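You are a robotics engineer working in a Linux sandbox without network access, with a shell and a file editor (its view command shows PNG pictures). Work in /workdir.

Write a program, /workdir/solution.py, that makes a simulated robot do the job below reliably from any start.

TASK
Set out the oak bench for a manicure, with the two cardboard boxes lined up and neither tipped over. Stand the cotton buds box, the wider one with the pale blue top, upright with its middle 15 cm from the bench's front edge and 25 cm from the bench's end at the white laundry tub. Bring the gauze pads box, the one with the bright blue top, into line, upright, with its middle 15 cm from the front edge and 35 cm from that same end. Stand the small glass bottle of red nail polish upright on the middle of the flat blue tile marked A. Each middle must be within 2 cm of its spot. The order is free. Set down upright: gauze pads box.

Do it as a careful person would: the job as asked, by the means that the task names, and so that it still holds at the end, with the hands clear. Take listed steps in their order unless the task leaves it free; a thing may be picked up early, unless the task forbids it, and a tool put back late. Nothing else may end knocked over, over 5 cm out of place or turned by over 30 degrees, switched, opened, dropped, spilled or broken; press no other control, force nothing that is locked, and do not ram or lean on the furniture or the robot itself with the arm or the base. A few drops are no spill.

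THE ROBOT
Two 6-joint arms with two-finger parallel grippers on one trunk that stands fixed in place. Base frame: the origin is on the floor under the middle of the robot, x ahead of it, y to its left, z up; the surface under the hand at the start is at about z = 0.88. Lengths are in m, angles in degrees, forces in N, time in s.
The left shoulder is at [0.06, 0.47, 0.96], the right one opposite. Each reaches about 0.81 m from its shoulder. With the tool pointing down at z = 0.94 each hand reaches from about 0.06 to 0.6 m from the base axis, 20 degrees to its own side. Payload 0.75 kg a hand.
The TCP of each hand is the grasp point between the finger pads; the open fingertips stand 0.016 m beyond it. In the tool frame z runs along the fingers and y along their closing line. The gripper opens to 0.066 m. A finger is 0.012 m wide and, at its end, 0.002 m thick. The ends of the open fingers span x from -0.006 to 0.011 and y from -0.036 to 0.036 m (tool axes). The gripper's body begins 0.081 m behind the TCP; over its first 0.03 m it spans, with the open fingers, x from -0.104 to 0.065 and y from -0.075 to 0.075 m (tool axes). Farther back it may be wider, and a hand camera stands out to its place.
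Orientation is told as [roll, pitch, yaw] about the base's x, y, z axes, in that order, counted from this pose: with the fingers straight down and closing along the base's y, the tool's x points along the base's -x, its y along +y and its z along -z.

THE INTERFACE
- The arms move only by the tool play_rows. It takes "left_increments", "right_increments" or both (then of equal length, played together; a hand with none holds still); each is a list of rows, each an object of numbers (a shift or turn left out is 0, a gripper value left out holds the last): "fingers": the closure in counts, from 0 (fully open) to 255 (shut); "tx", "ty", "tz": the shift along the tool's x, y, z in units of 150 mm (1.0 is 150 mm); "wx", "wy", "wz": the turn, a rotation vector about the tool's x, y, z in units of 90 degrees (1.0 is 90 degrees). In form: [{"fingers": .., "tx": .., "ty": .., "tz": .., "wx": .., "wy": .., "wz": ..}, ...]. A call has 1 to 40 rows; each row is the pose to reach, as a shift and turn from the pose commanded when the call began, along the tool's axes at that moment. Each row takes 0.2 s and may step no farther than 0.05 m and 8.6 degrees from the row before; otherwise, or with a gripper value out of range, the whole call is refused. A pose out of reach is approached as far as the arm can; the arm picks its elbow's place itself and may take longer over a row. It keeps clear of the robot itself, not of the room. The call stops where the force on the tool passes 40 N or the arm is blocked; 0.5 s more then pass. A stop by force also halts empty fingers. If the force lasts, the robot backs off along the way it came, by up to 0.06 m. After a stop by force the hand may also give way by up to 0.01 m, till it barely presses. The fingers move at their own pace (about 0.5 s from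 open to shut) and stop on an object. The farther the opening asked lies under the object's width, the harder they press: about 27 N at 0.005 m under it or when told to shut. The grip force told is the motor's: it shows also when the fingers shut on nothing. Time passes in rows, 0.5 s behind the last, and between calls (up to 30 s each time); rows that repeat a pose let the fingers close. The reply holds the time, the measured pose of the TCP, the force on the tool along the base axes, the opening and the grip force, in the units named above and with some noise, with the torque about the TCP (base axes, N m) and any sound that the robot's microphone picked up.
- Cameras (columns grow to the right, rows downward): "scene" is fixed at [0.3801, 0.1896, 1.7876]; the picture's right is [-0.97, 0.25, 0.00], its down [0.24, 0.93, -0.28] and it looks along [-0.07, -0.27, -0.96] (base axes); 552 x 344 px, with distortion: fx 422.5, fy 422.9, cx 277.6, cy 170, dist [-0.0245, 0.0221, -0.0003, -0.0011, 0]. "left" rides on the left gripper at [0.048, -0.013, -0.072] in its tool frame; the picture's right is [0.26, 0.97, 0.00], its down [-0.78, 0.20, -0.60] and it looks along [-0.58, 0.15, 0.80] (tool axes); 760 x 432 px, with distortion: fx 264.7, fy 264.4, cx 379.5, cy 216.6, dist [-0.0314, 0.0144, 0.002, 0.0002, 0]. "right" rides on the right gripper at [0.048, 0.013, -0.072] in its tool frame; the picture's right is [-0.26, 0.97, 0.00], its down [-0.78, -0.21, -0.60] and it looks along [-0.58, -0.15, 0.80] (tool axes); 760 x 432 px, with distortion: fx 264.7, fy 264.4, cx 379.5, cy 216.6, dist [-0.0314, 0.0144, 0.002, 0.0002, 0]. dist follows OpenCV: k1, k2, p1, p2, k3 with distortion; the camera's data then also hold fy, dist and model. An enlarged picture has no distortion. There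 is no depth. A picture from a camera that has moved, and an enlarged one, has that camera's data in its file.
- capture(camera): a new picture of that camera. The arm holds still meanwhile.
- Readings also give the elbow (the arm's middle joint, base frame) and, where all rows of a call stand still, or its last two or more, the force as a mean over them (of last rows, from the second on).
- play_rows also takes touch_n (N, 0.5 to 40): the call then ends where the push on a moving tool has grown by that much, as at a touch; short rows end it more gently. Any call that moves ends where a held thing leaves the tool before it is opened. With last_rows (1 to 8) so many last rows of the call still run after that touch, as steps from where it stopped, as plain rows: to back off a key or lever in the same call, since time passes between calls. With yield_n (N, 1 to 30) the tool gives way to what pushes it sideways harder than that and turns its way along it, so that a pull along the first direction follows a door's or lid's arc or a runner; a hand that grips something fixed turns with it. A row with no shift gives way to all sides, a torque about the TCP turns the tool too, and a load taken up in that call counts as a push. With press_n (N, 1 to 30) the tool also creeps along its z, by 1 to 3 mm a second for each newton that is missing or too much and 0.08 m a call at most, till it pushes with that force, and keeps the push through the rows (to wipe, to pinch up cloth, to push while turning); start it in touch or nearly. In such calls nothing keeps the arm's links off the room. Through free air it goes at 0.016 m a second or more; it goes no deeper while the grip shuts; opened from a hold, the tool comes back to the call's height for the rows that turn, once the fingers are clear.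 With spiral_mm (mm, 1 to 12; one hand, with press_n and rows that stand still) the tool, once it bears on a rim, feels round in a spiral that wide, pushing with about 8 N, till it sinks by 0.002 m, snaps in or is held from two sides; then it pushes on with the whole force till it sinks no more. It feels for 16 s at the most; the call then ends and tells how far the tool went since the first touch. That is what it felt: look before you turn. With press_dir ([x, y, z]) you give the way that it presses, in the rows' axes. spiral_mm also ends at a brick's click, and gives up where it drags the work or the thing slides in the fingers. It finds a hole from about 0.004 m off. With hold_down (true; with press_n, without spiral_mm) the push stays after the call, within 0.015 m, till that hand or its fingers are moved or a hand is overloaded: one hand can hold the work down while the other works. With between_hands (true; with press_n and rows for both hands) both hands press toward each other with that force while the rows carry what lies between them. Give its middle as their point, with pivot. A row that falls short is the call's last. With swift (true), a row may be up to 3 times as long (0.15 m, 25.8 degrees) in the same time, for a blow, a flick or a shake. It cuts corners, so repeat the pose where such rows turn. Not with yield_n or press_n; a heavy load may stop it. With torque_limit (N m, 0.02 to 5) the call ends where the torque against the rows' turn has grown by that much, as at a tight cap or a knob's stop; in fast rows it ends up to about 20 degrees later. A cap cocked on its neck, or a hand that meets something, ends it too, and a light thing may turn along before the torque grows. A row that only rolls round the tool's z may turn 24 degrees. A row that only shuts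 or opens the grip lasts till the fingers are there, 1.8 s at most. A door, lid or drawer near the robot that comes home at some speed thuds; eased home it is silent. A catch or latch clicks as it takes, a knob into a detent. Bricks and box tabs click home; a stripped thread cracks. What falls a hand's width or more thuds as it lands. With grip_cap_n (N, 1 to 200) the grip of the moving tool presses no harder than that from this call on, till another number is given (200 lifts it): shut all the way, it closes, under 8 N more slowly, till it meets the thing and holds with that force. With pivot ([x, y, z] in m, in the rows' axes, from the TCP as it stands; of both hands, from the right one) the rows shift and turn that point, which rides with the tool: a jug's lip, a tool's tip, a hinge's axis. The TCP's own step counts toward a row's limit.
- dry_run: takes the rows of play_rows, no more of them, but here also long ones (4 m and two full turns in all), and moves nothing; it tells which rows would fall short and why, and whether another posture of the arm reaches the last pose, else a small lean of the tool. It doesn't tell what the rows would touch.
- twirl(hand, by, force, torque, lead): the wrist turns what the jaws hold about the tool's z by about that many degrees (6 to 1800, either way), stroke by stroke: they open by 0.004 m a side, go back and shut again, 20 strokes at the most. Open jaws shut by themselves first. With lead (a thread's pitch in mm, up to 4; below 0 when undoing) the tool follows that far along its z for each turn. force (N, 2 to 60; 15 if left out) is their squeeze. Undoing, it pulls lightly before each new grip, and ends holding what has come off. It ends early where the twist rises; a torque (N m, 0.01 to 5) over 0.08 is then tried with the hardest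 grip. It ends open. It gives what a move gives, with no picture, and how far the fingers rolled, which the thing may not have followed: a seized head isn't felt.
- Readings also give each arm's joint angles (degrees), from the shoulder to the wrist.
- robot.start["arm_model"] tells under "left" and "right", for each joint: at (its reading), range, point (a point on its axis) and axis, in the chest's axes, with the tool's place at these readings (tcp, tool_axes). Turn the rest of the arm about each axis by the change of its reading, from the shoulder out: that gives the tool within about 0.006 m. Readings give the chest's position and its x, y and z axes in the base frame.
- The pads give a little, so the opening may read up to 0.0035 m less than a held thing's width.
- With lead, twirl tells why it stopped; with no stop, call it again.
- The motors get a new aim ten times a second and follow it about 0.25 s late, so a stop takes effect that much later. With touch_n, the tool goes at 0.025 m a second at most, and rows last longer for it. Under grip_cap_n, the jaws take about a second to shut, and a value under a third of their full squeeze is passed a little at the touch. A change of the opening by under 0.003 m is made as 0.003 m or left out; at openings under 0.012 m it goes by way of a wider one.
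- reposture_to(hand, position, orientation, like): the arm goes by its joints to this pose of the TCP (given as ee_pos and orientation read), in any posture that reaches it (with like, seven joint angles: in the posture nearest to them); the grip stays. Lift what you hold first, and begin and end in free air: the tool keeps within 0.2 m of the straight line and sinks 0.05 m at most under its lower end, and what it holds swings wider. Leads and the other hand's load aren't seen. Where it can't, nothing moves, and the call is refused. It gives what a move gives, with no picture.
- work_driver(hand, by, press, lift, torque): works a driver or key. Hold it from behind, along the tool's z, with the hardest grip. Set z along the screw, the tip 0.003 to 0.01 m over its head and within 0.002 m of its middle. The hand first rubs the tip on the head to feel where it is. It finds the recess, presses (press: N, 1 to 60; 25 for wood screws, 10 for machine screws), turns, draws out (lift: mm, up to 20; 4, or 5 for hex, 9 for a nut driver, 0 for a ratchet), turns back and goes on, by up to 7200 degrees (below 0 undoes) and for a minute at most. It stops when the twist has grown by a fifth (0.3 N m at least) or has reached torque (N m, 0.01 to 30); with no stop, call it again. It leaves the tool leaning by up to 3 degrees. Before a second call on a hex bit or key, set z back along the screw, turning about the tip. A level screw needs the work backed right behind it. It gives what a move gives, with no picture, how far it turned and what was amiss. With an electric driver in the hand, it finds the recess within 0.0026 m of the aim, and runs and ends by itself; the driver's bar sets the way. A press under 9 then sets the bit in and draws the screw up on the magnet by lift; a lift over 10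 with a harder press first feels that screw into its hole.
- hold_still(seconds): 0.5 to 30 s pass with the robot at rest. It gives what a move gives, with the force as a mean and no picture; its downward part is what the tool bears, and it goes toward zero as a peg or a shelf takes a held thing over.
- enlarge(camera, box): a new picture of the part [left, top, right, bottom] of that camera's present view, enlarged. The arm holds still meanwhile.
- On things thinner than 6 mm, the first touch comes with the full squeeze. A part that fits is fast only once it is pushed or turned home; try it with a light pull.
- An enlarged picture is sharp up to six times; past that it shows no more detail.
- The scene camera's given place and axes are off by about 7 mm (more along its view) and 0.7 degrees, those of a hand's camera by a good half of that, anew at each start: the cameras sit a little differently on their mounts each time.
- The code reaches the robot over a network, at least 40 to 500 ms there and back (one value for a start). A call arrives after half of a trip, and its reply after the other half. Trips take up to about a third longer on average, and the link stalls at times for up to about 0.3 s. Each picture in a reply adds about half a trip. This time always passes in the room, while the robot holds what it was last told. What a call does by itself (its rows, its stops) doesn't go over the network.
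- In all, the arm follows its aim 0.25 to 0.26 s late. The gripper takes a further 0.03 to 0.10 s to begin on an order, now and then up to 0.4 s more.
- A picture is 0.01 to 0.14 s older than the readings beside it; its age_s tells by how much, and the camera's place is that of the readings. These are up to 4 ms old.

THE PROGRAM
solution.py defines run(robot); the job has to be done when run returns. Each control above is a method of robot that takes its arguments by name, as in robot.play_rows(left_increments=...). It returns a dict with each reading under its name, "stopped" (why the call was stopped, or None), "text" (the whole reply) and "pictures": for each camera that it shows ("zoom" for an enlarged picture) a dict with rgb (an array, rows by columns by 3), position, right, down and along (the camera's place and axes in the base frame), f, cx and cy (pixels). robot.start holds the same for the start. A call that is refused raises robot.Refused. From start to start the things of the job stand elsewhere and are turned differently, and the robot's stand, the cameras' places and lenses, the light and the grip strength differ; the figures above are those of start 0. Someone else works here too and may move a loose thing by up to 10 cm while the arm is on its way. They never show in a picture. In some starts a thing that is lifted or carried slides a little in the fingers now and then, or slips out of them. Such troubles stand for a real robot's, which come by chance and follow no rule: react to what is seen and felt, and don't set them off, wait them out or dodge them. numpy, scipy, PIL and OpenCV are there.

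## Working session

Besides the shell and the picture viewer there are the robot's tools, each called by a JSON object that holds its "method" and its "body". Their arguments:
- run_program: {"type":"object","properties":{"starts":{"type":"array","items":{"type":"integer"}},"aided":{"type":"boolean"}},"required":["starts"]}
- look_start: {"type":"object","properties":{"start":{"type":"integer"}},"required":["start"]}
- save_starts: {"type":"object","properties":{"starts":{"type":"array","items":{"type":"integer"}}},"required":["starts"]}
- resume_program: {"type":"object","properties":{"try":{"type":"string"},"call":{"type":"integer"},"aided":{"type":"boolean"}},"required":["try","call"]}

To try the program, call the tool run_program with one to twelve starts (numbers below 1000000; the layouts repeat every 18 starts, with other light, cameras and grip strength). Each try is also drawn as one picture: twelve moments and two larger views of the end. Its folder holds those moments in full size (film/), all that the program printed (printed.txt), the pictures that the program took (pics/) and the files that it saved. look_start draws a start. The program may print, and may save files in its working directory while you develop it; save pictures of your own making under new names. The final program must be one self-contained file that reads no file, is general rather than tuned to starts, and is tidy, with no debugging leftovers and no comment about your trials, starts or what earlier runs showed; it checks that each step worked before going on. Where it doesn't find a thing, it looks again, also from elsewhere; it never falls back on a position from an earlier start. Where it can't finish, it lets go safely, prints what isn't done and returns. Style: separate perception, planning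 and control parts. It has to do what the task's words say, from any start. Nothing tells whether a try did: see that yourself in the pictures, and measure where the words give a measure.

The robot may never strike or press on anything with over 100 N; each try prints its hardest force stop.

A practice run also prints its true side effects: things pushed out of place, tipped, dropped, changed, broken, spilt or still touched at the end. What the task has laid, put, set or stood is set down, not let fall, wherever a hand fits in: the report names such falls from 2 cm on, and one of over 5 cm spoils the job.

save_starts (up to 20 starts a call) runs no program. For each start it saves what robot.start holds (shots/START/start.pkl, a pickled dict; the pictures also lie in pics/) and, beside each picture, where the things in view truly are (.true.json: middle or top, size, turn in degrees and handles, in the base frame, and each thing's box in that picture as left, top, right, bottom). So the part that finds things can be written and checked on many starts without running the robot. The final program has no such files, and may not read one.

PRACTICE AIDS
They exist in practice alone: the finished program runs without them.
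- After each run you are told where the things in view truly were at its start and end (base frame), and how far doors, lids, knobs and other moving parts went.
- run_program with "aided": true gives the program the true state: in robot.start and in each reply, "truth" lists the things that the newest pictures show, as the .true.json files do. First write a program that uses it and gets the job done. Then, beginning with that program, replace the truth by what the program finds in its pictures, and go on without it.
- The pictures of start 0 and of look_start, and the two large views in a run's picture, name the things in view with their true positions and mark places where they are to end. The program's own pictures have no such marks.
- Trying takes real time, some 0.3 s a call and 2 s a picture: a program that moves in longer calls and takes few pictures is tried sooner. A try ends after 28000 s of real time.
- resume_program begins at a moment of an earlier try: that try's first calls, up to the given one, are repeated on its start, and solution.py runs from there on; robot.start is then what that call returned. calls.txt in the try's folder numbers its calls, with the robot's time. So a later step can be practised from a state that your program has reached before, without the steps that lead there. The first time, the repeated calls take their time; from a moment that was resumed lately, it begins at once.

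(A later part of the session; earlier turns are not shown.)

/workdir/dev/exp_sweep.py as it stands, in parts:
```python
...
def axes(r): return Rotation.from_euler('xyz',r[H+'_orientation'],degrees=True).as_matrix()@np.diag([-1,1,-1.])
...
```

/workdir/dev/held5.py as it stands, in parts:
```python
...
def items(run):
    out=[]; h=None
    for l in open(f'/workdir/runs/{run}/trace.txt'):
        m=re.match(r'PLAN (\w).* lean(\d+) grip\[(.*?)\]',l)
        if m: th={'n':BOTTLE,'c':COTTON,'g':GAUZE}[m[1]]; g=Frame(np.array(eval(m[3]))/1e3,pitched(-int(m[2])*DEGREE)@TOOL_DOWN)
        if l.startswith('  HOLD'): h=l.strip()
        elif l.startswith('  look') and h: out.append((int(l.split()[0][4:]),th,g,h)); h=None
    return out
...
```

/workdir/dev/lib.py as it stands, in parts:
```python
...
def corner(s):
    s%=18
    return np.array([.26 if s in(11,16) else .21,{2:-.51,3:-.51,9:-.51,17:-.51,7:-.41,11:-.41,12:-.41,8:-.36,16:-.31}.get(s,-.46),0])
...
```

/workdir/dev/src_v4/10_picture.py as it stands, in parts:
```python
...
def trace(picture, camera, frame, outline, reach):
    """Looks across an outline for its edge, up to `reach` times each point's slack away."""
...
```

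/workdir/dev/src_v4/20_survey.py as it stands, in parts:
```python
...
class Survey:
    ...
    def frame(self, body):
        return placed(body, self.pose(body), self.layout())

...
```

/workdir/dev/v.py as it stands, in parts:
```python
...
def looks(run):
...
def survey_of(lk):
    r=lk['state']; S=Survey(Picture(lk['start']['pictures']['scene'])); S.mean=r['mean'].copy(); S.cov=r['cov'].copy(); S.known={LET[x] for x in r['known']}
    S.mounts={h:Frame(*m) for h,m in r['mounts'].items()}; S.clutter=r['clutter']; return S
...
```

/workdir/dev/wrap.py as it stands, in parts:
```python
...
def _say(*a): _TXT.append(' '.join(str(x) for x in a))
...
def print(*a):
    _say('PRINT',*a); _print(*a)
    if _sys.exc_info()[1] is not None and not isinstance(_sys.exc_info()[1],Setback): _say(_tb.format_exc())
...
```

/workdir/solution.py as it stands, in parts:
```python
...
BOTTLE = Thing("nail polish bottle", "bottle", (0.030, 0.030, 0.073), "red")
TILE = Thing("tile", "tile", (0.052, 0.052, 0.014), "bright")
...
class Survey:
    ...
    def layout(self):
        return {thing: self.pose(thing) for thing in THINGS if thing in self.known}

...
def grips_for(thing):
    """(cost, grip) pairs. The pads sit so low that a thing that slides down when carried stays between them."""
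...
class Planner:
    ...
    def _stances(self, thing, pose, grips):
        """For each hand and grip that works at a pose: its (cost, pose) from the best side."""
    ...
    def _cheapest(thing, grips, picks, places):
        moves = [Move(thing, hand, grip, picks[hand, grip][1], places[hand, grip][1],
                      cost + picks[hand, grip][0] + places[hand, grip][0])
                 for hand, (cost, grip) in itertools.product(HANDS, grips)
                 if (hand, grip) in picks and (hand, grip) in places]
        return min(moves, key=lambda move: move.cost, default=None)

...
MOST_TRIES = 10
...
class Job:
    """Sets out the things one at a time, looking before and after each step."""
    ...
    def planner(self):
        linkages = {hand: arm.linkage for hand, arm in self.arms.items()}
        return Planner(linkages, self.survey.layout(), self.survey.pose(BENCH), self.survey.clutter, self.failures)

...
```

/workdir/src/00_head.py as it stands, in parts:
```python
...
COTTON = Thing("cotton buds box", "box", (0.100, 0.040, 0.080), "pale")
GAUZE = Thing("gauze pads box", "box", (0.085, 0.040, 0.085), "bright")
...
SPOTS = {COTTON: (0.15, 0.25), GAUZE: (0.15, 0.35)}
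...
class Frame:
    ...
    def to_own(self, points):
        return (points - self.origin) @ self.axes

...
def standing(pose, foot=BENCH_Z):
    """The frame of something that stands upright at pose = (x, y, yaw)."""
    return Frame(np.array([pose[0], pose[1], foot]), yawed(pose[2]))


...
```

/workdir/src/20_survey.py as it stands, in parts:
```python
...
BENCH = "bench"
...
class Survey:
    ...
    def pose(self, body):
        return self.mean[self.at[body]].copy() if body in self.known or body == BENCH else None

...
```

{"method": "run_program", "body": {"starts": [108,109,110,111,112,113,114,115,116,117,118,119]}}

```text
start 108: the program ran to its end; ended at 128 s after 86 calls; force stops 0; side effects: none; picture: runs/031_start108/film.png
truly, at the start (base frame, m): cotton buds box middle [0.393, 0.038, 0.92], turned -90.0 degrees; gauze pads box middle [0.358, 0.174, 0.922], turned -90.0 degrees; nail polish bottle middle [0.491, -0.15, 0.915], turned -90.0 degrees; bath letter tile middle [0.581, -0.069, 0.887], turned 3.0 degrees; lid middle [0.491, -0.15, 0.937], turned -90.0 degrees; baby bib middle [0.572, 0.123, 0.881], its own corners [[0.48, 0.028, 0.881], [0.647, 0.017, 0.881], [0.66, 0.213, 0.881], [0.493, 0.224, 0.881]], 100% lying open; washing sponge middle [0.565, 0.28, 0.897]; ultraviolet sanitiser start button middle [0.704, 0.148, 1.073], slid to -0.0 (shut 0.0, open 0.002); kettle switch middle [0.683, -0.327, 0.918], turned to 0.0 degrees (shut 0.0, open 14.0)
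truly, at the end (base frame, m): cotton buds box middle [0.359, -0.215, 0.92], turned -90.0 degrees; gauze pads box middle [0.36, -0.113, 0.922], turned -89.0 degrees; nail polish bottle middle [0.578, -0.068, 0.929], turned -74.0 degrees; bath letter tile middle [0.582, -0.068, 0.887], turned 3.0 degrees; tablet tin lid middle [0.575, 0.38, 0.919], turned to -0.0 degrees (shut 0.0, open 125.0); tablet tin middle [0.575, 0.38, 0.897], turned -94.0 degrees; washing sponge middle [0.565, 0.28, 0.897]
truly, parts that move: ultraviolet sanitiser start button slides from 0 (shut) to 2 (open) mm: -0 at the start, -0 to -0 on the way, -0 at the end; kettle switch turns from 0 (shut) to 14 (open) degrees: 0 at the start, 0 to 0 on the way, 0 at the end; tablet tin lid turns from 0 (shut) to 125 (open) degrees: -0 at the start, -0 to -0 on the way, -0 at the end; label printer print button slides from 0 (shut) to 2 (open) mm: -0 at the start, -0 to -0 on the way, -0 at the end; label printer power button slides from 0 (shut) to 2 (open) mm: -0 at the start, -0 to -0 on the way, -0 at the end; kettle lid turns from 0 (shut) to 82 (open) degrees: -0 at the start, -0 to -0 on the way, -0 at the end; label tape cover turns from 0 (shut) to 105 (open) degrees: -0 at the start, -0 to -0 on the way, -0 at the end; ultraviolet sanitiser door turns from 0 (shut) to 110 (open) degrees: 0 at the start, 0 to 0 on the way, 0 at the end

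start 109: the program ran to its end; ended at 192 s after 113 calls; force stops 0; side effects: none; picture: runs/031_start109/film.png
truly, at the start (base frame, m): cotton buds box middle [0.423, 0.042, 0.92], turned -90.0 degrees; oak bench top [0.55, 0.45, 0.88], turned -90.0 degrees; gauze pads box middle [0.371, 0.135, 0.922], turned -90.0 degrees; nail polish bottle middle [0.529, -0.15, 0.915], turned -90.0 degrees; bath letter tile middle [0.513, -0.063, 0.887], turned -100.0 degrees; lid middle [0.529, -0.15, 0.937], turned -90.0 degrees; baby bib middle [0.572, 0.123, 0.881], its own corners [[0.48, 0.028, 0.881], [0.647, 0.017, 0.881], [0.66, 0.213, 0.881], [0.493, 0.224, 0.881]], 100% lying open; washing sponge middle [0.565, 0.28, 0.897]; ultraviolet sanitiser start button middle [0.704, 0.148, 1.073], slid to -0.0 (shut 0.0, open 0.002); ultraviolet sanitiser door middle [0.699, 0.208, 0.97], turned to 0.0 degrees (shut 0.0, open 110.0); tablet tin lid middle [0.575, 0.38, 0.919], turned to -0.0 degrees (shut 0.0, open 125.0); tablet tin middle [0.575, 0.38, 0.897], turned -94.0 degrees; label printer power button middle [0.732, -0.027, 0.936], slid to -0.0 (shut 0.0, open 0.002); kettle switch middle [0.683, -0.327, 0.918], turned to 0.0 degrees (shut 0.0, open 14.0); label printer print button middle [0.732, -0.093, 0.936], slid to -0.0 (shut 0.0, open 0.002)
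truly, at the end (base frame, m): cotton buds box middle [0.358, -0.212, 0.92], turned -91.0 degrees; oak bench top [0.55, 0.45, 0.88], turned -90.0 degrees; gauze pads box middle [0.361, -0.107, 0.922], turned -91.0 degrees; nail polish bottle middle [0.513, -0.064, 0.929], turned -82.0 degrees; bath letter tile middle [0.514, -0.062, 0.887], turned -101.0 degrees; bottle teat middle [0.52, 0.58, 0.898], turned -90.0 degrees; teething ring middle [0.565, 0.495, 0.887], turned -90.0 degrees; tablet tin lid middle [0.575, 0.38, 0.919], turned to -0.0 degrees (shut 0.0, open 125.0); baby bottle middle [0.577, 0.67, 0.938], turned -30.0 degrees; tablet tin middle [0.575, 0.38, 0.897], turned -94.0 degrees; baby dummy middle [0.595, 0.59, 0.898], turned -60.0 degrees; washing sponge middle [0.565, 0.28, 0.897]
truly, parts that move: ultraviolet sanitiser start button slides from 0 (shut) to 2 (open) mm: -0 at the start, -0 to -0 on the way, -0 at the end; ultraviolet sanitiser door turns from 0 (shut) to 110 (open) degrees: 0 at the start, 0 to 0 on the way, 0 at the end; tablet tin lid turns from 0 (shut) to 125 (open) degrees: -0 at the start, -0 to -0 on the way, -0 at the end; label printer power button slides from 0 (shut) to 2 (open) mm: -0 at the start, -0 to -0 on the way, -0 at the end; kettle switch turns from 0 (shut) to 14 (open) degrees: 0 at the start, 0 to 0 on the way, 0 at the end; label printer print button slides from 0 (shut) to 2 (open) mm: -0 at the start, -0 to -0 on the way, -0 at the end; label tape cover turns from 0 (shut) to 105 (open) degrees: -0 at the start, -0 to -0 on the way, -0 at the end; kettle lid turns from 0 (shut) to 82 (open) degrees: -0 at the start, -0 to -0 on the way, -0 at the end
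Setback: the cotton buds box no longer shows where the fingers took it.
Setback: the gauze pads box no longer shows where the fingers took it.

start 110: the program ran to its end; ended at 184 s after 115 calls; force stops 0; side effects: none; picture: runs/031_start110/film.png
truly, at the start (base frame, m): cotton buds box middle [0.41, -0.022, 0.92], turned -90.0 degrees; oak bench top [0.55, 0.4, 0.88], turned -90.0 degrees; gauze pads box middle [0.352, 0.06, 0.922], turned -90.0 degrees; nail polish bottle middle [0.51, -0.222, 0.915], turned -90.0 degrees; bath letter tile middle [0.528, -0.11, 0.887], turned -36.0 degrees; lid middle [0.577, 0.62, 1.008], turned -30.0 degrees; lid middle [0.565, 0.7, 1.008], turned -50.0 degrees; baby bottle middle [0.577, 0.62, 0.938], turned -30.0 degrees; baby bottle middle [0.565, 0.7, 0.938], turned -50.0 degrees; bottle teat middle [0.52, 0.53, 0.898], turned -90.0 degrees; lid middle [0.51, -0.222, 0.937], turned -90.0 degrees; baby bottle middle [0.577, 0.79, 0.938], turned -70.0 degrees; baby dummy middle [0.595, 0.54, 0.898], turned -60.0 degrees; teething ring middle [0.565, 0.445, 0.887], turned -90.0 degrees; baby muslin middle [0.361, 0.899, 0.881], its own corners [[0.195, 1.046, 0.88], [0.214, 0.744, 0.883], [0.517, 0.757, 0.881], [0.499, 1.059, 0.882]], 100% lying open; baby bottle middle [0.565, 0.87, 0.938], turned -90.0 degrees
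truly, at the end (base frame, m): cotton buds box middle [0.361, -0.268, 0.92], turned -90.0 degrees; oak bench top [0.55, 0.4, 0.88], turned -90.0 degrees; gauze pads box middle [0.365, -0.162, 0.922], turned -89.0 degrees; nail polish bottle middle [0.53, -0.11, 0.929], turned -82.0 degrees; bath letter tile middle [0.528, -0.11, 0.887], turned -36.0 degrees; bottle teat middle [0.52, 0.53, 0.898], turned -90.0 degrees; teething ring middle [0.565, 0.445, 0.887], turned -90.0 degrees; baby dummy middle [0.595, 0.54, 0.898], turned -60.0 degrees; tablet tin lid middle [0.575, 0.33, 0.919], turned to -0.0 degrees (shut 0.0, open 125.0); tablet tin middle [0.575, 0.33, 0.897], turned -94.0 degrees; lid middle [0.53, -0.11, 0.951], turned -82.0 degrees; washing sponge middle [0.565, 0.23, 0.897]
truly, parts that move: kettle switch turns from 0 (shut) to 14 (open) degrees: 0 at the start, 0 to 0 on the way, 0 at the end; tablet tin lid turns from 0 (shut) to 125 (open) degrees: -0 at the start, -0 to -0 on the way, -0 at the end; label printer print button slides from 0 (shut) to 2 (open) mm: -0 at the start, -0 to -0 on the way, -0 at the end; label printer power button slides from 0 (shut) to 2 (open) mm: -0 at the start, -0 to -0 on the way, -0 at the end; label tape cover turns from 0 (shut) to 105 (open) degrees: -0 at the start, -0 to -0 on the way, -0 at the end; kettle lid turns from 0 (shut) to 82 (open) degrees: -0 at the start, -0 to -0 on the way, -0 at the end; ultraviolet sanitiser start button slides from 0 (shut) to 2 (open) mm: -0 at the start, -0 to -0 on the way, -0 at the end; ultraviolet sanitiser door turns from 0 (shut) to 110 (open) degrees: 0 at the start, 0 to 0 on the way, 0 at the end
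Setback: the cotton buds box is no longer where it was.

start 111: the program ran to its end; ended at 126 s after 90 calls; force stops 0; side effects: none; picture: runs/031_start111/film.png
truly, at the start (base frame, m): cotton buds box middle [0.394, -0.015, 0.92], turned -90.0 degrees; gauze pads box middle [0.374, 0.112, 0.922], turned -90.0 degrees; nail polish bottle middle [0.497, -0.2, 0.915], turned -90.0 degrees; bath letter tile middle [0.568, -0.163, 0.887], turned 18.0 degrees; lid middle [0.497, -0.2, 0.937], turned -90.0 degrees; baby bib middle [0.572, 0.073, 0.881], its own corners [[0.48, -0.022, 0.881], [0.647, -0.033, 0.881], [0.66, 0.163, 0.881], [0.493, 0.174, 0.881]], 100% lying open; washing sponge middle [0.565, 0.23, 0.897]; tablet tin lid middle [0.575, 0.33, 0.919], turned to -0.0 degrees (shut 0.0, open 125.0); ultraviolet sanitiser door middle [0.699, 0.158, 0.97], turned to 0.0 degrees (shut 0.0, open 110.0); tablet tin middle [0.575, 0.33, 0.897], turned -94.0 degrees
truly, at the end (base frame, m): cotton buds box middle [0.362, -0.265, 0.92], turned -91.0 degrees; gauze pads box middle [0.366, -0.161, 0.922], turned -90.0 degrees; nail polish bottle middle [0.568, -0.162, 0.929], turned -89.0 degrees; bath letter tile middle [0.568, -0.163, 0.887], turned 18.0 degrees; lid middle [0.568, -0.162, 0.951], turned -89.0 degrees; washing sponge middle [0.565, 0.23, 0.897]
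truly, parts that move: tablet tin lid turns from 0 (shut) to 125 (open) degrees: -0 at the start, -0 to -0 on the way, -0 at the end; ultraviolet sanitiser door turns from 0 (shut) to 110 (open) degrees: 0 at the start, 0 to 0 on the way, 0 at the end; kettle switch turns from 0 (shut) to 14 (open) degrees: 0 at the start, 0 to 0 on the way, 0 at the end; label printer print button slides from 0 (shut) to 2 (open) mm: -0 at the start, -0 to -0 on the way, -0 at the end; label printer power button slides from 0 (shut) to 2 (open) mm: -0 at the start, -0 to -0 on the way, -0 at the end; label tape cover turns from 0 (shut) to 105 (open) degrees: -0 at the start, -0 to -0 on the way, -0 at the end; kettle lid turns from 0 (shut) to 82 (open) degrees: -0 at the start, -0 to -0 on the way, -0 at the end; ultraviolet sanitiser start button slides from 0 (shut) to 2 (open) mm: -0 at the start, -0 to -0 on the way, -0 at the end

start 112: the program ran to its end; ended at 139 s after 88 calls; force stops 0; side effects: none; picture: runs/031_start112/film.png
truly, at the start (base frame, m): cotton buds box middle [0.41, 0.045, 0.92], turned -90.0 degrees; oak bench top [0.55, 0.45, 0.88], turned -90.0 degrees; gauze pads box middle [0.39, 0.184, 0.922], turned -90.0 degrees; nail polish bottle middle [0.529, -0.15, 0.915], turned -90.0 degrees; bath letter tile middle [0.607, -0.041, 0.887], turned 160.0 degrees; lid middle [0.529, -0.15, 0.937], turned -90.0 degrees; baby bib middle [0.572, 0.123, 0.881], its own corners [[0.48, 0.028, 0.881], [0.647, 0.017, 0.881], [0.66, 0.213, 0.881], [0.493, 0.224, 0.881]], 100% lying open; washing sponge middle [0.565, 0.28, 0.897]; ultraviolet sanitiser start button middle [0.704, 0.148, 1.073], slid to -0.0 (shut 0.0, open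 0.002); tablet tin lid middle [0.575, 0.38, 0.919], turned to -0.0 degrees (shut 0.0, open 125.0); ultraviolet sanitiser door middle [0.699, 0.208, 0.97], turned to 0.0 degrees (shut 0.0, open 110.0); tablet tin middle [0.575, 0.38, 0.897], turned -94.0 degrees; kettle switch middle [0.683, -0.327, 0.918], turned to 0.0 degrees (shut 0.0, open 14.0); label printer print button middle [0.732, -0.093, 0.936], slid to -0.0 (shut 0.0, open 0.002); label printer power button middle [0.732, -0.027, 0.936], slid to -0.0 (shut 0.0, open 0.002)
truly, at the end (base frame, m): cotton buds box middle [0.359, -0.213, 0.92], turned -89.0 degrees; gauze pads box middle [0.359, -0.112, 0.922], turned -90.0 degrees; nail polish bottle middle [0.606, -0.043, 0.929], turned -40.0 degrees; bath letter tile middle [0.607, -0.041, 0.887], turned 160.0 degrees; washing sponge middle [0.565, 0.28, 0.897]
truly, parts that move: ultraviolet sanitiser start button slides from 0 (shut) to 2 (open) mm: -0 at the start, -0 to -0 on the way, -0 at the end; tablet tin lid turns from 0 (shut) to 125 (open) degrees: -0 at the start, -0 to -0 on the way, -0 at the end; ultraviolet sanitiser door turns from 0 (shut) to 110 (open) degrees: 0 at the start, 0 to 0 on the way, 0 at the end; kettle switch turns from 0 (shut) to 14 (open) degrees: 0 at the start, 0 to 0 on the way, 0 at the end; label printer print button slides from 0 (shut) to 2 (open) mm: -0 at the start, -0 to -0 on the way, -0 at the end; label printer power button slides from 0 (shut) to 2 (open) mm: -0 at the start, -0 to -0 on the way, -0 at the end; label tape cover turns from 0 (shut) to 105 (open) degrees: -0 at the start, -0 to -0 on the way, -0 at the end; kettle lid turns from 0 (shut) to 82 (open) degrees: -0 at the start, -0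 to -0 on the way, -0 at the end

start 113: the program ran to its end; ended at 128 s after 85 calls; force stops 0; side effects: none; picture: runs/031_start113/film.png
truly, at the start (base frame, m): cotton buds box middle [0.393, 0.027, 0.92], turned -90.0 degrees; oak bench top [0.55, 0.45, 0.88], turned -90.0 degrees; gauze pads box middle [0.378, 0.188, 0.922], turned -90.0 degrees; nail polish bottle middle [0.528, -0.15, 0.915], turned -90.0 degrees; bath letter tile middle [0.522, -0.057, 0.887], turned 158.0 degrees; lid middle [0.528, -0.15, 0.937], turned -90.0 degrees; baby bib middle [0.572, 0.123, 0.881], its own corners [[0.48, 0.028, 0.881], [0.647, 0.017, 0.881], [0.661, 0.213, 0.881], [0.493, 0.224, 0.881]], 100% lying open; washing sponge middle [0.565, 0.28, 0.897]
truly, at the end (base frame, m): cotton buds box middle [0.358, -0.214, 0.92], turned -90.0 degrees; oak bench top [0.55, 0.45, 0.88], turned -90.0 degrees; gauze pads box middle [0.364, -0.11, 0.922], turned -90.0 degrees; nail polish bottle middle [0.522, -0.057, 0.929], turned -83.0 degrees; bath letter tile middle [0.523, -0.056, 0.887], turned 158.0 degrees; bottle teat middle [0.52, 0.58, 0.898], turned -90.0 degrees; teething ring middle [0.565, 0.495, 0.887], turned -90.0 degrees; tablet tin lid middle [0.575, 0.38, 0.919], turned to -0.0 degrees (shut 0.0, open 125.0); tablet tin middle [0.575, 0.38, 0.897], turned -94.0 degrees; baby dummy middle [0.595, 0.59, 0.898], turned -60.0 degrees; washing sponge middle [0.565, 0.28, 0.897]
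truly, parts that move: tablet tin lid turns from 0 (shut) to 125 (open) degrees: -0 at the start, -0 to -0 on the way, -0 at the end; kettle switch turns from 0 (shut) to 14 (open) degrees: 0 at the start, 0 to 0 on the way, 0 at the end; label printer print button slides from 0 (shut) to 2 (open) mm: -0 at the start, -0 to -0 on the way, -0 at the end; label printer power button slides from 0 (shut) to 2 (open) mm: -0 at the start, -0 to -0 on the way, -0 at the end; label tape cover turns from 0 (shut) to 105 (open) degrees: -0 at the start, -0 to -0 on the way, -0 at the end; kettle lid turns from 0 (shut) to 82 (open) degrees: -0 at the start, -0 to -0 on the way, -0 at the end; ultraviolet sanitiser door turns from 0 (shut) to 110 (open) degrees: 0 at the start, 0 to 0 on the way, 0 at the end; bottle warmer dial turns from -60 (shut) to 60 (open) degrees: -60 at the start, -60 to -60 on the way, -60 at the end

start 114: the program ran to its end; ended at 134 s after 93 calls; force stops 0; side effects: none; picture: runs/031_start114/film.png
truly, at the start (base frame, m): cotton buds box middle [0.409, 0.066, 0.92], turned -90.0 degrees; gauze pads box middle [0.355, 0.098, 0.922], turned -90.0 degrees; nail polish bottle middle [0.51, -0.17, 0.915], turned -90.0 degrees; bath letter tile middle [0.46, -0.073, 0.887], turned 135.0 degrees; lid middle [0.51, -0.17, 0.937], turned -90.0 degrees; lid middle [0.577, 0.67, 1.008], turned -30.0 degrees; lid middle [0.565, 0.75, 1.008], turned -50.0 degrees; bottle teat middle [0.52, 0.58, 0.898], turned -90.0 degrees; baby bottle middle [0.577, 0.67, 0.938], turned -30.0 degrees; baby bottle middle [0.565, 0.75, 0.938], turned -50.0 degrees; baby dummy middle [0.595, 0.59, 0.898], turned -60.0 degrees; baby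 bottle middle [0.577, 0.84, 0.938], turned -70.0 degrees; teething ring middle [0.565, 0.495, 0.887], turned -90.0 degrees; baby muslin middle [0.361, 0.949, 0.881], its own corners [[0.195, 1.096, 0.88], [0.214, 0.794, 0.883], [0.517, 0.807, 0.881], [0.499, 1.109, 0.882]], 100% lying open; baby bottle middle [0.565, 0.92, 0.938], turned -90.0 degrees; kettle switch middle [0.683, -0.328, 0.918], turned to 0.0 degrees (shut 0.0, open 14.0)
truly, at the end (base frame, m): cotton buds box middle [0.368, -0.204, 0.92], turned -93.0 degrees; gauze pads box middle [0.361, -0.097, 0.922], turned -91.0 degrees; nail polish bottle middle [0.464, -0.075, 0.929], turned -79.0 degrees; bath letter tile middle [0.46, -0.073, 0.887], turned 135.0 degrees; lid middle [0.464, -0.075, 0.951], turned -79.0 degrees
truly, parts that move: kettle switch turns from 0 (shut) to 14 (open) degrees: 0 at the start, 0 to 0 on the way, 0 at the end; tablet tin lid turns from 0 (shut) to 125 (open) degrees: -0 at the start, -0 to -0 on the way, -0 at the end; label printer print button slides from 0 (shut) to 2 (open) mm: -0 at the start, -0 to -0 on the way, -0 at the end; label printer power button slides from 0 (shut) to 2 (open) mm: -0 at the start, -0 to -0 on the way, -0 at the end; kettle lid turns from 0 (shut) to 82 (open) degrees: -0 at the start, -0 to -0 on the way, -0 at the end; label tape cover turns from 0 (shut) to 105 (open) degrees: -0 at the start, -0 to -0 on the way, -0 at the end; ultraviolet sanitiser start button slides from 0 (shut) to 2 (open) mm: -0 at the start, -0 to -0 on the way, -0 at the end; ultraviolet sanitiser door turns from 0 (shut) to 110 (open) degrees: 0 at the start, 0 to 0 on the way, 0 at the end

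start 115: the program ran to its end; ended at 147 s after 90 calls; force stops 0; side effects: none; picture: runs/031_start115/film.png
truly, at the start (base frame, m): cotton buds box middle [0.394, 0.091, 0.92], turned -90.0 degrees; gauze pads box middle [0.384, 0.231, 0.922], turned -90.0 degrees; nail polish bottle middle [0.494, -0.1, 0.915], turned -90.0 degrees; bath letter tile middle [0.493, -0.016, 0.887], turned -43.0 degrees; lid middle [0.494, -0.1, 0.937], turned -90.0 degrees; baby bib middle [0.572, 0.173, 0.881], its own corners [[0.48, 0.078, 0.881], [0.647, 0.067, 0.881], [0.66, 0.263, 0.881], [0.493, 0.274, 0.881]], 100% lying open; washing sponge middle [0.565, 0.33, 0.897]; ultraviolet sanitiser door middle [0.699, 0.258, 0.97], turned to 0.0 degrees (shut 0.0, open 110.0); kettle switch middle [0.683, -0.277, 0.918], turned to 0.0 degrees (shut 0.0, open 14.0); tablet tin lid middle [0.575, 0.43, 0.919], turned to -0.0 degrees (shut 0.0, open 125.0); tablet tin middle [0.575, 0.43, 0.897], turned -94.0 degrees; label printer power button middle [0.732, 0.023, 0.936], slid to -0.0 (shut 0.0, open 0.002); label printer print button middle [0.732, -0.043, 0.936], slid to -0.0 (shut 0.0, open 0.002)
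truly, at the end (base frame, m): cotton buds box middle [0.357, -0.167, 0.92], turned -88.0 degrees; gauze pads box middle [0.356, -0.059, 0.922], turned -92.0 degrees; nail polish bottle middle [0.492, -0.015, 0.929], turned -84.0 degrees; bath letter tile middle [0.494, -0.015, 0.887], turned -43.0 degrees
truly, parts that move: ultraviolet sanitiser door turns from 0 (shut) to 110 (open) degrees: 0 at the start, 0 to 0 on the way, 0 at the end; kettle switch turns from 0 (shut) to 14 (open) degrees: 0 at the start, 0 to 0 on the way, 0 at the end; tablet tin lid turns from 0 (shut) to 125 (open) degrees: -0 at the start, -0 to -0 on the way, -0 at the end; label printer power button slides from 0 (shut) to 2 (open) mm: -0 at the start, -0 to -0 on the way, -0 at the end; label printer print button slides from 0 (shut) to 2 (open) mm: -0 at the start, -0 to -0 on the way, -0 at the end; label tape cover turns from 0 (shut) to 105 (open) degrees: -0 at the start, -0 to -0 on the way, -0 at the end; kettle lid turns from 0 (shut) to 82 (open) degrees: -0 at the start, -0 to -0 on the way, -0 at the end; ultraviolet sanitiser start button slides from 0 (shut) to 2 (open) mm: -0 at the start, -0 to -0 on the way, -0 at the end
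Setback: the cotton buds box no longer shows where the fingers took it.

start 116: the program ran to its end; ended at 195 s after 124 calls; force stops 0; side effects: none; picture: runs/031_start116/film.png
truly, at the start (base frame, m): cotton buds box middle [0.394, 0.146, 0.92], turned -90.0 degrees; gauze pads box middle [0.351, 0.287, 0.922], turned -90.0 degrees; nail polish bottle middle [0.51, -0.05, 0.915], turned -90.0 degrees; bath letter tile middle [0.584, 0.069, 0.887], turned -74.0 degrees; lid middle [0.51, -0.05, 0.937], turned -90.0 degrees; baby bib middle [0.572, 0.223, 0.881], its own corners [[0.48, 0.128, 0.881], [0.647, 0.117, 0.881], [0.66, 0.313, 0.881], [0.493, 0.324, 0.881]], 100% lying open; washing sponge middle [0.565, 0.38, 0.897]; kettle switch middle [0.683, -0.227, 0.918], turned to 0.0 degrees (shut 0.0, open 14.0); ultraviolet sanitiser start button middle [0.704, 0.248, 1.073], slid to -0.0 (shut 0.0, open 0.002); ultraviolet sanitiser door middle [0.699, 0.308, 0.97], turned to 0.0 degrees (shut 0.0, open 110.0); label printer print button middle [0.732, 0.007, 0.936], slid to -0.0 (shut 0.0, open 0.002); tablet tin lid middle [0.575, 0.48, 0.919], turned to -0.0 degrees (shut 0.0, open 125.0); label printer power button middle [0.732, 0.073, 0.936], slid to -0.0 (shut 0.0, open 0.002); tablet tin middle [0.575, 0.48, 0.897], turned -94.0 degrees
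truly, at the end (base frame, m): cotton buds box middle [0.362, -0.108, 0.92], turned -90.0 degrees; gauze pads box middle [0.359, -0.002, 0.922], turned -90.0 degrees; nail polish bottle middle [0.585, 0.072, 0.929], turned -78.0 degrees; bath letter tile middle [0.585, 0.069, 0.887], turned -74.0 degrees
truly, parts that move: kettle switch turns from 0 (shut) to 14 (open) degrees: 0 at the start, 0 to 0 on the way, 0 at the end; ultraviolet sanitiser start button slides from 0 (shut) to 2 (open) mm: -0 at the start, -0 to -0 on the way, -0 at the end; ultraviolet sanitiser door turns from 0 (shut) to 110 (open) degrees: 0 at the start, 0 to 0 on the way, 0 at the end; label printer print button slides from 0 (shut) to 2 (open) mm: -0 at the start, -0 to -0 on the way, -0 at the end; tablet tin lid turns from 0 (shut) to 125 (open) degrees: -0 at the start, -0 to -0 on the way, -0 at the end; label printer power button slides from 0 (shut) to 2 (open) mm: -0 at the start, -0 to -0 on the way, -0 at the end; label tape cover turns from 0 (shut) to 105 (open) degrees: -0 at the start, -0 to -0 on the way, -0 at the end; kettle lid turns from 0 (shut) to 82 (open) degrees: -0 at the start, -0 to -0 on the way, -0 at the end
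Setback: the cotton buds box no longer shows where the fingers took it.

start 117: the program ran to its end; ended at 215 s after 134 calls; force stops 0; side effects: none; picture: runs/031_start117/film.png
truly, at the start (base frame, m): cotton buds box middle [0.392, -0.018, 0.92], turned -90.0 degrees; oak bench top [0.55, 0.4, 0.88], turned -90.0 degrees; gauze pads box middle [0.354, 0.107, 0.922], turned -90.0 degrees; nail polish bottle middle [0.51, -0.2, 0.915], turned -90.0 degrees; bath letter tile middle [0.586, -0.14, 0.887], turned -145.0 degrees; lid middle [0.51, -0.2, 0.937], turned -90.0 degrees; baby bib middle [0.572, 0.073, 0.881], its own corners [[0.48, -0.022, 0.881], [0.647, -0.033, 0.881], [0.66, 0.163, 0.881], [0.493, 0.174, 0.881]], 100% lying open; washing sponge middle [0.565, 0.23, 0.897]; kettle switch middle [0.683, -0.378, 0.918], turned to 0.0 degrees (shut 0.0, open 14.0); ultraviolet sanitiser start button middle [0.704, 0.098, 1.073], slid to -0.0 (shut 0.0, open 0.002); tablet tin lid middle [0.575, 0.33, 0.919], turned to -0.0 degrees (shut 0.0, open 125.0); ultraviolet sanitiser door middle [0.699, 0.158, 0.97], turned to 0.0 degrees (shut 0.0, open 110.0); label printer print button middle [0.732, -0.143, 0.936], slid to -0.0 (shut 0.0, open 0.002); tablet tin middle [0.575, 0.33, 0.897], turned -94.0 degrees; kettle lid middle [0.78, -0.326, 1.095], turned to -0.0 degrees (shut 0.0, open 82.0)
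truly, at the end (base frame, m): cotton buds box middle [0.362, -0.263, 0.92], turned -89.0 degrees; oak bench top [0.55, 0.4, 0.88], turned -90.0 degrees; gauze pads box middle [0.365, -0.159, 0.922], turned -89.0 degrees; nail polish bottle middle [0.585, -0.139, 0.929], turned -89.0 degrees; bath letter tile middle [0.587, -0.139, 0.887], turned -145.0 degrees; bottle teat middle [0.52, 0.53, 0.898], turned -90.0 degrees; lid middle [0.577, 0.62, 1.008], turned -30.0 degrees; lid middle [0.565, 0.7, 1.008], turned -50.0 degrees; baby bottle middle [0.577, 0.62, 0.938], turned -30.0 degrees; teething ring middle [0.565, 0.445, 0.887], turned -90.0 degrees; baby dummy middle [0.595, 0.54, 0.898], turned -60.0 degrees; baby bottle middle [0.565, 0.7, 0.938], turned -50.0 degrees; tablet tin lid middle [0.575, 0.33, 0.919], turned to -0.0 degrees (shut 0.0, open 125.0); tablet tin middle [0.575, 0.33, 0.897], turned -94.0 degrees; washing sponge middle [0.565, 0.23, 0.897]; baby bottle middle [0.577, 0.79, 0.938], turned -70.0 degrees
truly, parts that move: kettle switch turns from 0 (shut) to 14 (open) degrees: 0 at the start, 0 to 0 on the way, 0 at the end; ultraviolet sanitiser start button slides from 0 (shut) to 2 (open) mm: -0 at the start, -0 to -0 on the way, -0 at the end; tablet tin lid turns from 0 (shut) to 125 (open) degrees: -0 at the start, -0 to -0 on the way, -0 at the end; ultraviolet sanitiser door turns from 0 (shut) to 110 (open) degrees: 0 at the start, 0 to 0 on the way, 0 at the end; label printer print button slides from 0 (shut) to 2 (open) mm: -0 at the start, -0 to -0 on the way, -0 at the end; kettle lid turns from 0 (shut) to 82 (open) degrees: -0 at the start, -0 to -0 on the way, -0 at the end; label printer power button slides from 0 (shut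) to 2 (open) mm: -0 at the start, -0 to -0 on the way, -0 at the end; label tape cover turns from 0 (shut) to 105 (open) degrees: -0 at the start, -0 to -0 on the way, -0 at the end
Setback: the cotton buds box no longer shows where the fingers took it.
Setback: the cotton buds box no longer shows where the fingers took it.
Setback: the gauze pads box no longer shows where the fingers took it.

start 118: the program ran to its end; ended at 184 s after 127 calls; force stops 0; side effects: none; picture: runs/031_start118/film.png
truly, at the start (base frame, m): cotton buds box middle [0.429, 0.04, 0.92], turned -90.0 degrees; oak bench top [0.55, 0.45, 0.88], turned -90.0 degrees; gauze pads box middle [0.377, 0.174, 0.922], turned -90.0 degrees; nail polish bottle middle [0.51, -0.17, 0.915], turned -90.0 degrees; bath letter tile middle [0.554, -0.044, 0.887], turned 53.0 degrees; lid middle [0.565, 0.75, 1.008], turned -50.0 degrees; lid middle [0.577, 0.67, 1.008], turned -30.0 degrees; bottle teat middle [0.52, 0.58, 0.898], turned -90.0 degrees; baby bottle middle [0.565, 0.75, 0.938], turned -50.0 degrees; baby bottle middle [0.577, 0.67, 0.938], turned -30.0 degrees; lid middle [0.51, -0.17, 0.937], turned -90.0 degrees; baby bottle middle [0.577, 0.84, 0.938], turned -70.0 degrees; baby dummy middle [0.595, 0.59, 0.898], turned -60.0 degrees; baby muslin middle [0.361, 0.949, 0.881], its own corners [[0.195, 1.096, 0.88], [0.214, 0.794, 0.883], [0.517, 0.807, 0.881], [0.499, 1.109, 0.882]], 100% lying open; teething ring middle [0.565, 0.495, 0.887], turned -90.0 degrees; formula maker start button middle [0.654, 0.773, 1.112], slid to -0.0 (shut 0.0, open 0.002)
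truly, at the end (base frame, m): cotton buds box middle [0.362, -0.213, 0.92], turned -91.0 degrees; oak bench top [0.55, 0.45, 0.88], turned -90.0 degrees; gauze pads box middle [0.363, -0.109, 0.922], turned -92.0 degrees; nail polish bottle middle [0.554, -0.045, 0.929], turned -98.0 degrees; bath letter tile middle [0.554, -0.044, 0.887], turned 53.0 degrees; bottle teat middle [0.52, 0.58, 0.898], turned -90.0 degrees; lid middle [0.577, 0.67, 1.008], turned -30.0 degrees; teething ring middle [0.565, 0.495, 0.887], turned -90.0 degrees; tablet tin lid middle [0.575, 0.38, 0.919], turned to -0.0 degrees (shut 0.0, open 125.0); tablet tin middle [0.575, 0.38, 0.897], turned -94.0 degrees; baby bottle middle [0.577, 0.67, 0.938], turned -30.0 degrees; lid middle [0.565, 0.75, 1.008], turned -50.0 degrees; baby dummy middle [0.595, 0.59, 0.898], turned -60.0 degrees; washing sponge middle [0.565, 0.28, 0.897]; baby bottle middle [0.565, 0.75, 0.938], turned -50.0 degrees; formula maker start button middle [0.654, 0.773, 1.112], slid to -0.0 (shut 0.0, open 0.002)
truly, parts that move: formula maker start button slides from 0 (shut) to 2 (open) mm: -0 at the start, -0 to -0 on the way, -0 at the end; tablet tin lid turns from 0 (shut) to 125 (open) degrees: -0 at the start, -0 to -0 on the way, -0 at the end; kettle switch turns from 0 (shut) to 14 (open) degrees: 0 at the start, 0 to 0 on the way, 0 at the end; label printer print button slides from 0 (shut) to 2 (open) mm: -0 at the start, -0 to -0 on the way, -0 at the end; kettle lid turns from 0 (shut) to 82 (open) degrees: -0 at the start, -0 to -0 on the way, -0 at the end; label printer power button slides from 0 (shut) to 2 (open) mm: -0 at the start, -0 to -0 on the way, -0 at the end; label tape cover turns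 from 0 (shut) to 105 (open) degrees: -0 at the start, -0 to -0 on the way, -0 at the end; ultraviolet sanitiser start button slides from 0 (shut) to 2 (open) mm: -0 at the start, -0 to -0 on the way, -0 at the end
Setback: the cotton buds box no longer shows where the fingers took it.
Setback: the cotton buds box no longer shows where the fingers took it.

start 119: the program ran to its end; ended at 215 s after 110 calls; force stops 0; side effects: none; picture: runs/031_start119/film.png
truly, at the start (base frame, m): cotton buds box middle [0.448, 0.115, 0.92], turned -90.0 degrees; gauze pads box middle [0.439, 0.238, 0.922], turned -90.0 degrees; nail polish bottle middle [0.55, -0.1, 0.915], turned -90.0 degrees; bath letter tile middle [0.625, 0.024, 0.887], turned -52.0 degrees; lid middle [0.55, -0.1, 0.937], turned -90.0 degrees; baby bib middle [0.622, 0.173, 0.881], its own corners [[0.53, 0.078, 0.881], [0.697, 0.067, 0.881], [0.71, 0.263, 0.881], [0.543, 0.274, 0.881]], 100% lying open; washing sponge middle [0.615, 0.33, 0.897]; tablet tin lid middle [0.625, 0.43, 0.919], turned to -0.0 degrees (shut 0.0, open 125.0); tablet tin middle [0.625, 0.43, 0.897], turned -94.0 degrees; ultraviolet sanitiser start button middle [0.754, 0.198, 1.073], slid to -0.0 (shut 0.0, open 0.002); ultraviolet sanitiser door middle [0.749, 0.258, 0.97], turned to 0.0 degrees (shut 0.0, open 110.0)
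truly, at the end (base frame, m): cotton buds box middle [0.409, -0.161, 0.92], turned -90.0 degrees; gauze pads box middle [0.414, -0.058, 0.922], turned -90.0 degrees; nail polish bottle middle [0.622, 0.023, 0.929], turned -41.0 degrees; bath letter tile middle [0.625, 0.024, 0.887], turned -52.0 degrees; bottle teat middle [0.57, 0.63, 0.898], turned -90.0 degrees; tablet tin lid middle [0.625, 0.43, 0.919], turned to -0.0 degrees (shut 0.0, open 125.0); teething ring middle [0.615, 0.545, 0.887], turned -90.0 degrees; tablet tin middle [0.625, 0.43, 0.897], turned -94.0 degrees; lid middle [0.627, 0.72, 1.008], turned -30.0 degrees; washing sponge middle [0.615, 0.33, 0.897]; baby dummy middle [0.645, 0.64, 0.898], turned -60.0 degrees; baby bottle middle [0.627, 0.72, 0.938], turned -30.0 degrees
truly, parts that move: tablet tin lid turns from 0 (shut) to 125 (open) degrees: -0 at the start, -0 to -0 on the way, -0 at the end; ultraviolet sanitiser start button slides from 0 (shut) to 2 (open) mm: -0 at the start, -0 to -0 on the way, -0 at the end; ultraviolet sanitiser door turns from 0 (shut) to 110 (open) degrees: 0 at the start, 0 to 0 on the way, 0 at the end; label printer print button slides from 0 (shut) to 2 (open) mm: -0 at the start, -0 to -0 on the way, -0 at the end; label printer power button slides from 0 (shut) to 2 (open) mm: -0 at the start, -0 to -0 on the way, -0 at the end; kettle switch turns from 0 (shut) to 14 (open) degrees: 0 at the start, 0 to 0 on the way, 0 at the end; label tape cover turns from 0 (shut) to 105 (open) degrees: -0 at the start, -0 to -0 on the way, -0 at the end; kettle lid turns from 0 (shut) to 82 (open) degrees: -0 at the start, -0 to -0 on the way, -0 at the end
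```

```bash
cd /workdir/dev && ls ../runs/031_start114 ; cat > est.py <<'EOF'
from v import *
import os
TR={ '026':{50:(.361,-.206,.361,-.099),97:(.359,-.168,.359,-.057),98:(.36,-.12,.363,-.01),99:(.359,-.265,.362,-.159),100:(.363,-.218,.364,-.112),101:(.408,-.157,.408,-.054),102:(.359,-.164,.361,-.058),103:(.364,-.215,.367,-.106),104:(.362,-.21,.36,-.107),105:(.359,-.208,.363,-.102),106:(.409,-.063,.41,.037),107:(.357,-.262,.357,-.158)},
'031':{108:(.359,-.215,.36,-.113),109:(.358,-.212,.361,-.107),110:(.361,-.268,.365,-.162),111:(.362,-.265,.366,-.161),112:(.359,-.213,.359,-.112),113:(.358,-.214,.364,-.11),114:(.368,-.204,.361,-.097),115:(.357,-.167,.356,-.059),116:(.362,-.108,.359,-.002),117:(.362,-.263,.365,-.159),118:(.362,-.213,.363,-.109),119:(.409,-.161,.414,-.058)}}
E=[]
for r,d in TR.items():
  for s,t in d.items():
    LK=looks(f'{r}_start{s}'); S=survey_of(LK[-1]); B=standing(S.pose(BENCH)); c=corner(s); txt=''
    for k,th in enumerate((COTTON,GAUZE)):
        e=(B.to_own(S.frame(th).origin)[:2]-SPOTS[th])*1e3; tr=(np.array(t[2*k:2*k+2])-c[:2]-SPOTS[th])*1e3; E.append(tr-e)
        txt+=f"  est({e[0]:3.0f},{e[1]:3.0f}) true({tr[0]:3.0f},{tr[1]:3.0f})"
    nE=[(lk['source'][0] if isinstance(lk,dict) and 'source' in lk else '?') for lk in []]
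    seenE=[l.split()[1][0] for l in open(f'/workdir/runs/{r}_start{s}/trace.txt') if l.startswith('  look') and l.split()[2].startswith('E')]
    print(s,s%18,txt,''.join(seenE))
E=np.array(E); print(E.mean(0),E.std(0),np.abs(E).max(0))
EOF
python est.py
```

```text
calls.txt
film
film.png
log.pkl
pics
printed.txt
solution.py
trace.txt
50 14   est(  2,  4) true(  1,  4)  est(  2, 11) true(  1, 11) srsssssssssllssss
97 7   est(  0, -8) true( -1, -8)  est( -0,  3) true( -1,  3) srsssssssslllsssss
98 8   est(  1, -9) true(  0,-10)  est(  4,  2) true(  3,  0) srslllslslsllllssllssllsssssslllssssss
99 9   est( -0, -4) true( -1, -5)  est(  2,  4) true(  2,  1) srssssssssllssss
100 10   est(  1, -7) true(  3, -8)  est(  2, -0) true(  4, -2) rssssssssssslssllsssss
101 11   est( -1, -5) true( -2,  3)  est( -2,  0) true( -2,  6) rrrrrlllsl
102 12   est( -0, -2) true( -1, -4)  est(  2,  5) true(  1,  2) srsssssssssslssssrrr
103 13   est(  5, -5) true(  4, -5)  est(  8,  5) true(  7,  4) rl
104 14   est(  3, -0) true(  2,  0)  est(  1,  4) true(  0,  3) rsssssllssssss
105 15   est( -1,  2) true( -1,  2)  est(  4,  8) true(  3,  8) srssssssssssssllsssss
106 16   est( -1, -2) true( -1, -3)  est( -0, -2) true( -0, -3) srslllslslslslllsssssssllsssss
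107 17   est(  1, -3) true( -3, -2)  est( -0,  3) true( -3,  2) srsssssssllsssss
108 0   est(  0, -4) true( -1, -5)  est(  0, -1) true(  0, -3) srsssssssslsssss
109 1   est( -2, -1) true( -2, -2)  est(  0,  6) true(  1,  3) srssssssssssllssssss
110 2   est(  1, -6) true(  1, -8)  est(  4,  1) true(  5, -2) rssssssllssssssssssss
111 3   est(  3, -3) true(  2, -5)  est(  7,  3) true(  6, -1) srsssssssssllsssss
112 4   est( -1, -4) true( -1, -3)  est( -1, -3) true( -1, -2) srsrrrsrrsssssssllsssss
113 5   est( -1, -2) true( -2, -4)  est(  5,  0) true(  4,  0) srssssssssslsssss
114 6   est(  8,  1) true(  8,  6)  est(  2,  9) true(  1, 13) srssssssssslssss
115 7   est( -2, -5) true( -3, -7)  est( -1,  4) true( -4,  1) srsssssssslsssss
116 8   est(  4, -3) true(  2,  2)  est(  1,  3) true( -1,  8) srsllslslsllssslllsssssslllsssss
117 9   est(  0, -2) true(  2, -3)  est(  5,  1) true(  5,  1) srssssssssssss
118 10   est(  2, -4) true(  2, -3)  est(  1,  2) true(  3,  1) rsssssssssslsssss
119 11   est( -0, -2) true( -1, -1)  est(  4,  1) true(  4,  2) rrrrrllll
[-0.5 -0.2] [1.1 2.5] [3.5 7.8]
```

```bash
cd /workdir && cat > dev/inject3.py <<'EOF'


# ---- bottle stress test (dev only) ----
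_S={'n':0,'home':None}; _jn=Job.next_move
def _jn2(self):
    self.tries[COTTON]=self.tries[GAUZE]=MOST_TRIES
    P=self.planner()
    if _S['n']<10 and BOTTLE in P.layout:
        _S['n']+=1; self.tries[BOTTLE]=0; self.failures.clear(); here=P.layout[BOTTLE]
        if _S['home'] is None: _S['home']=here.copy()
        h=_S['home']; side=1 if P.layout.get(TILE,h)[1]<h[1] else -1
        spots=[h,h+[0.0,side*0.08,0]]
        spot=max(spots,key=lambda p:np.linalg.norm(p[:2]-here[:2]))
        g=grips_for(BOTTLE); m=P._cheapest(BOTTLE,g,P._stances(BOTTLE,here,g),P._stances(BOTTLE,spot,g))
        if m:
            _say('PLAN nail polish bottle',m.hand,f"lean{np.degrees(np.arccos(-m.grip.axes[2,2])):.0f}",np.round(m.start,3),np.round(m.end,3),False)
            return replace(m,to_goal=False)
    return _jn(self)
Job.next_move=_jn2
EOF
cat src/*.py dev/wrap.py dev/inject3.py > solution.py; python -c "import runpy; runpy.run_path('solution.py')"
```

```text
(no output)
```

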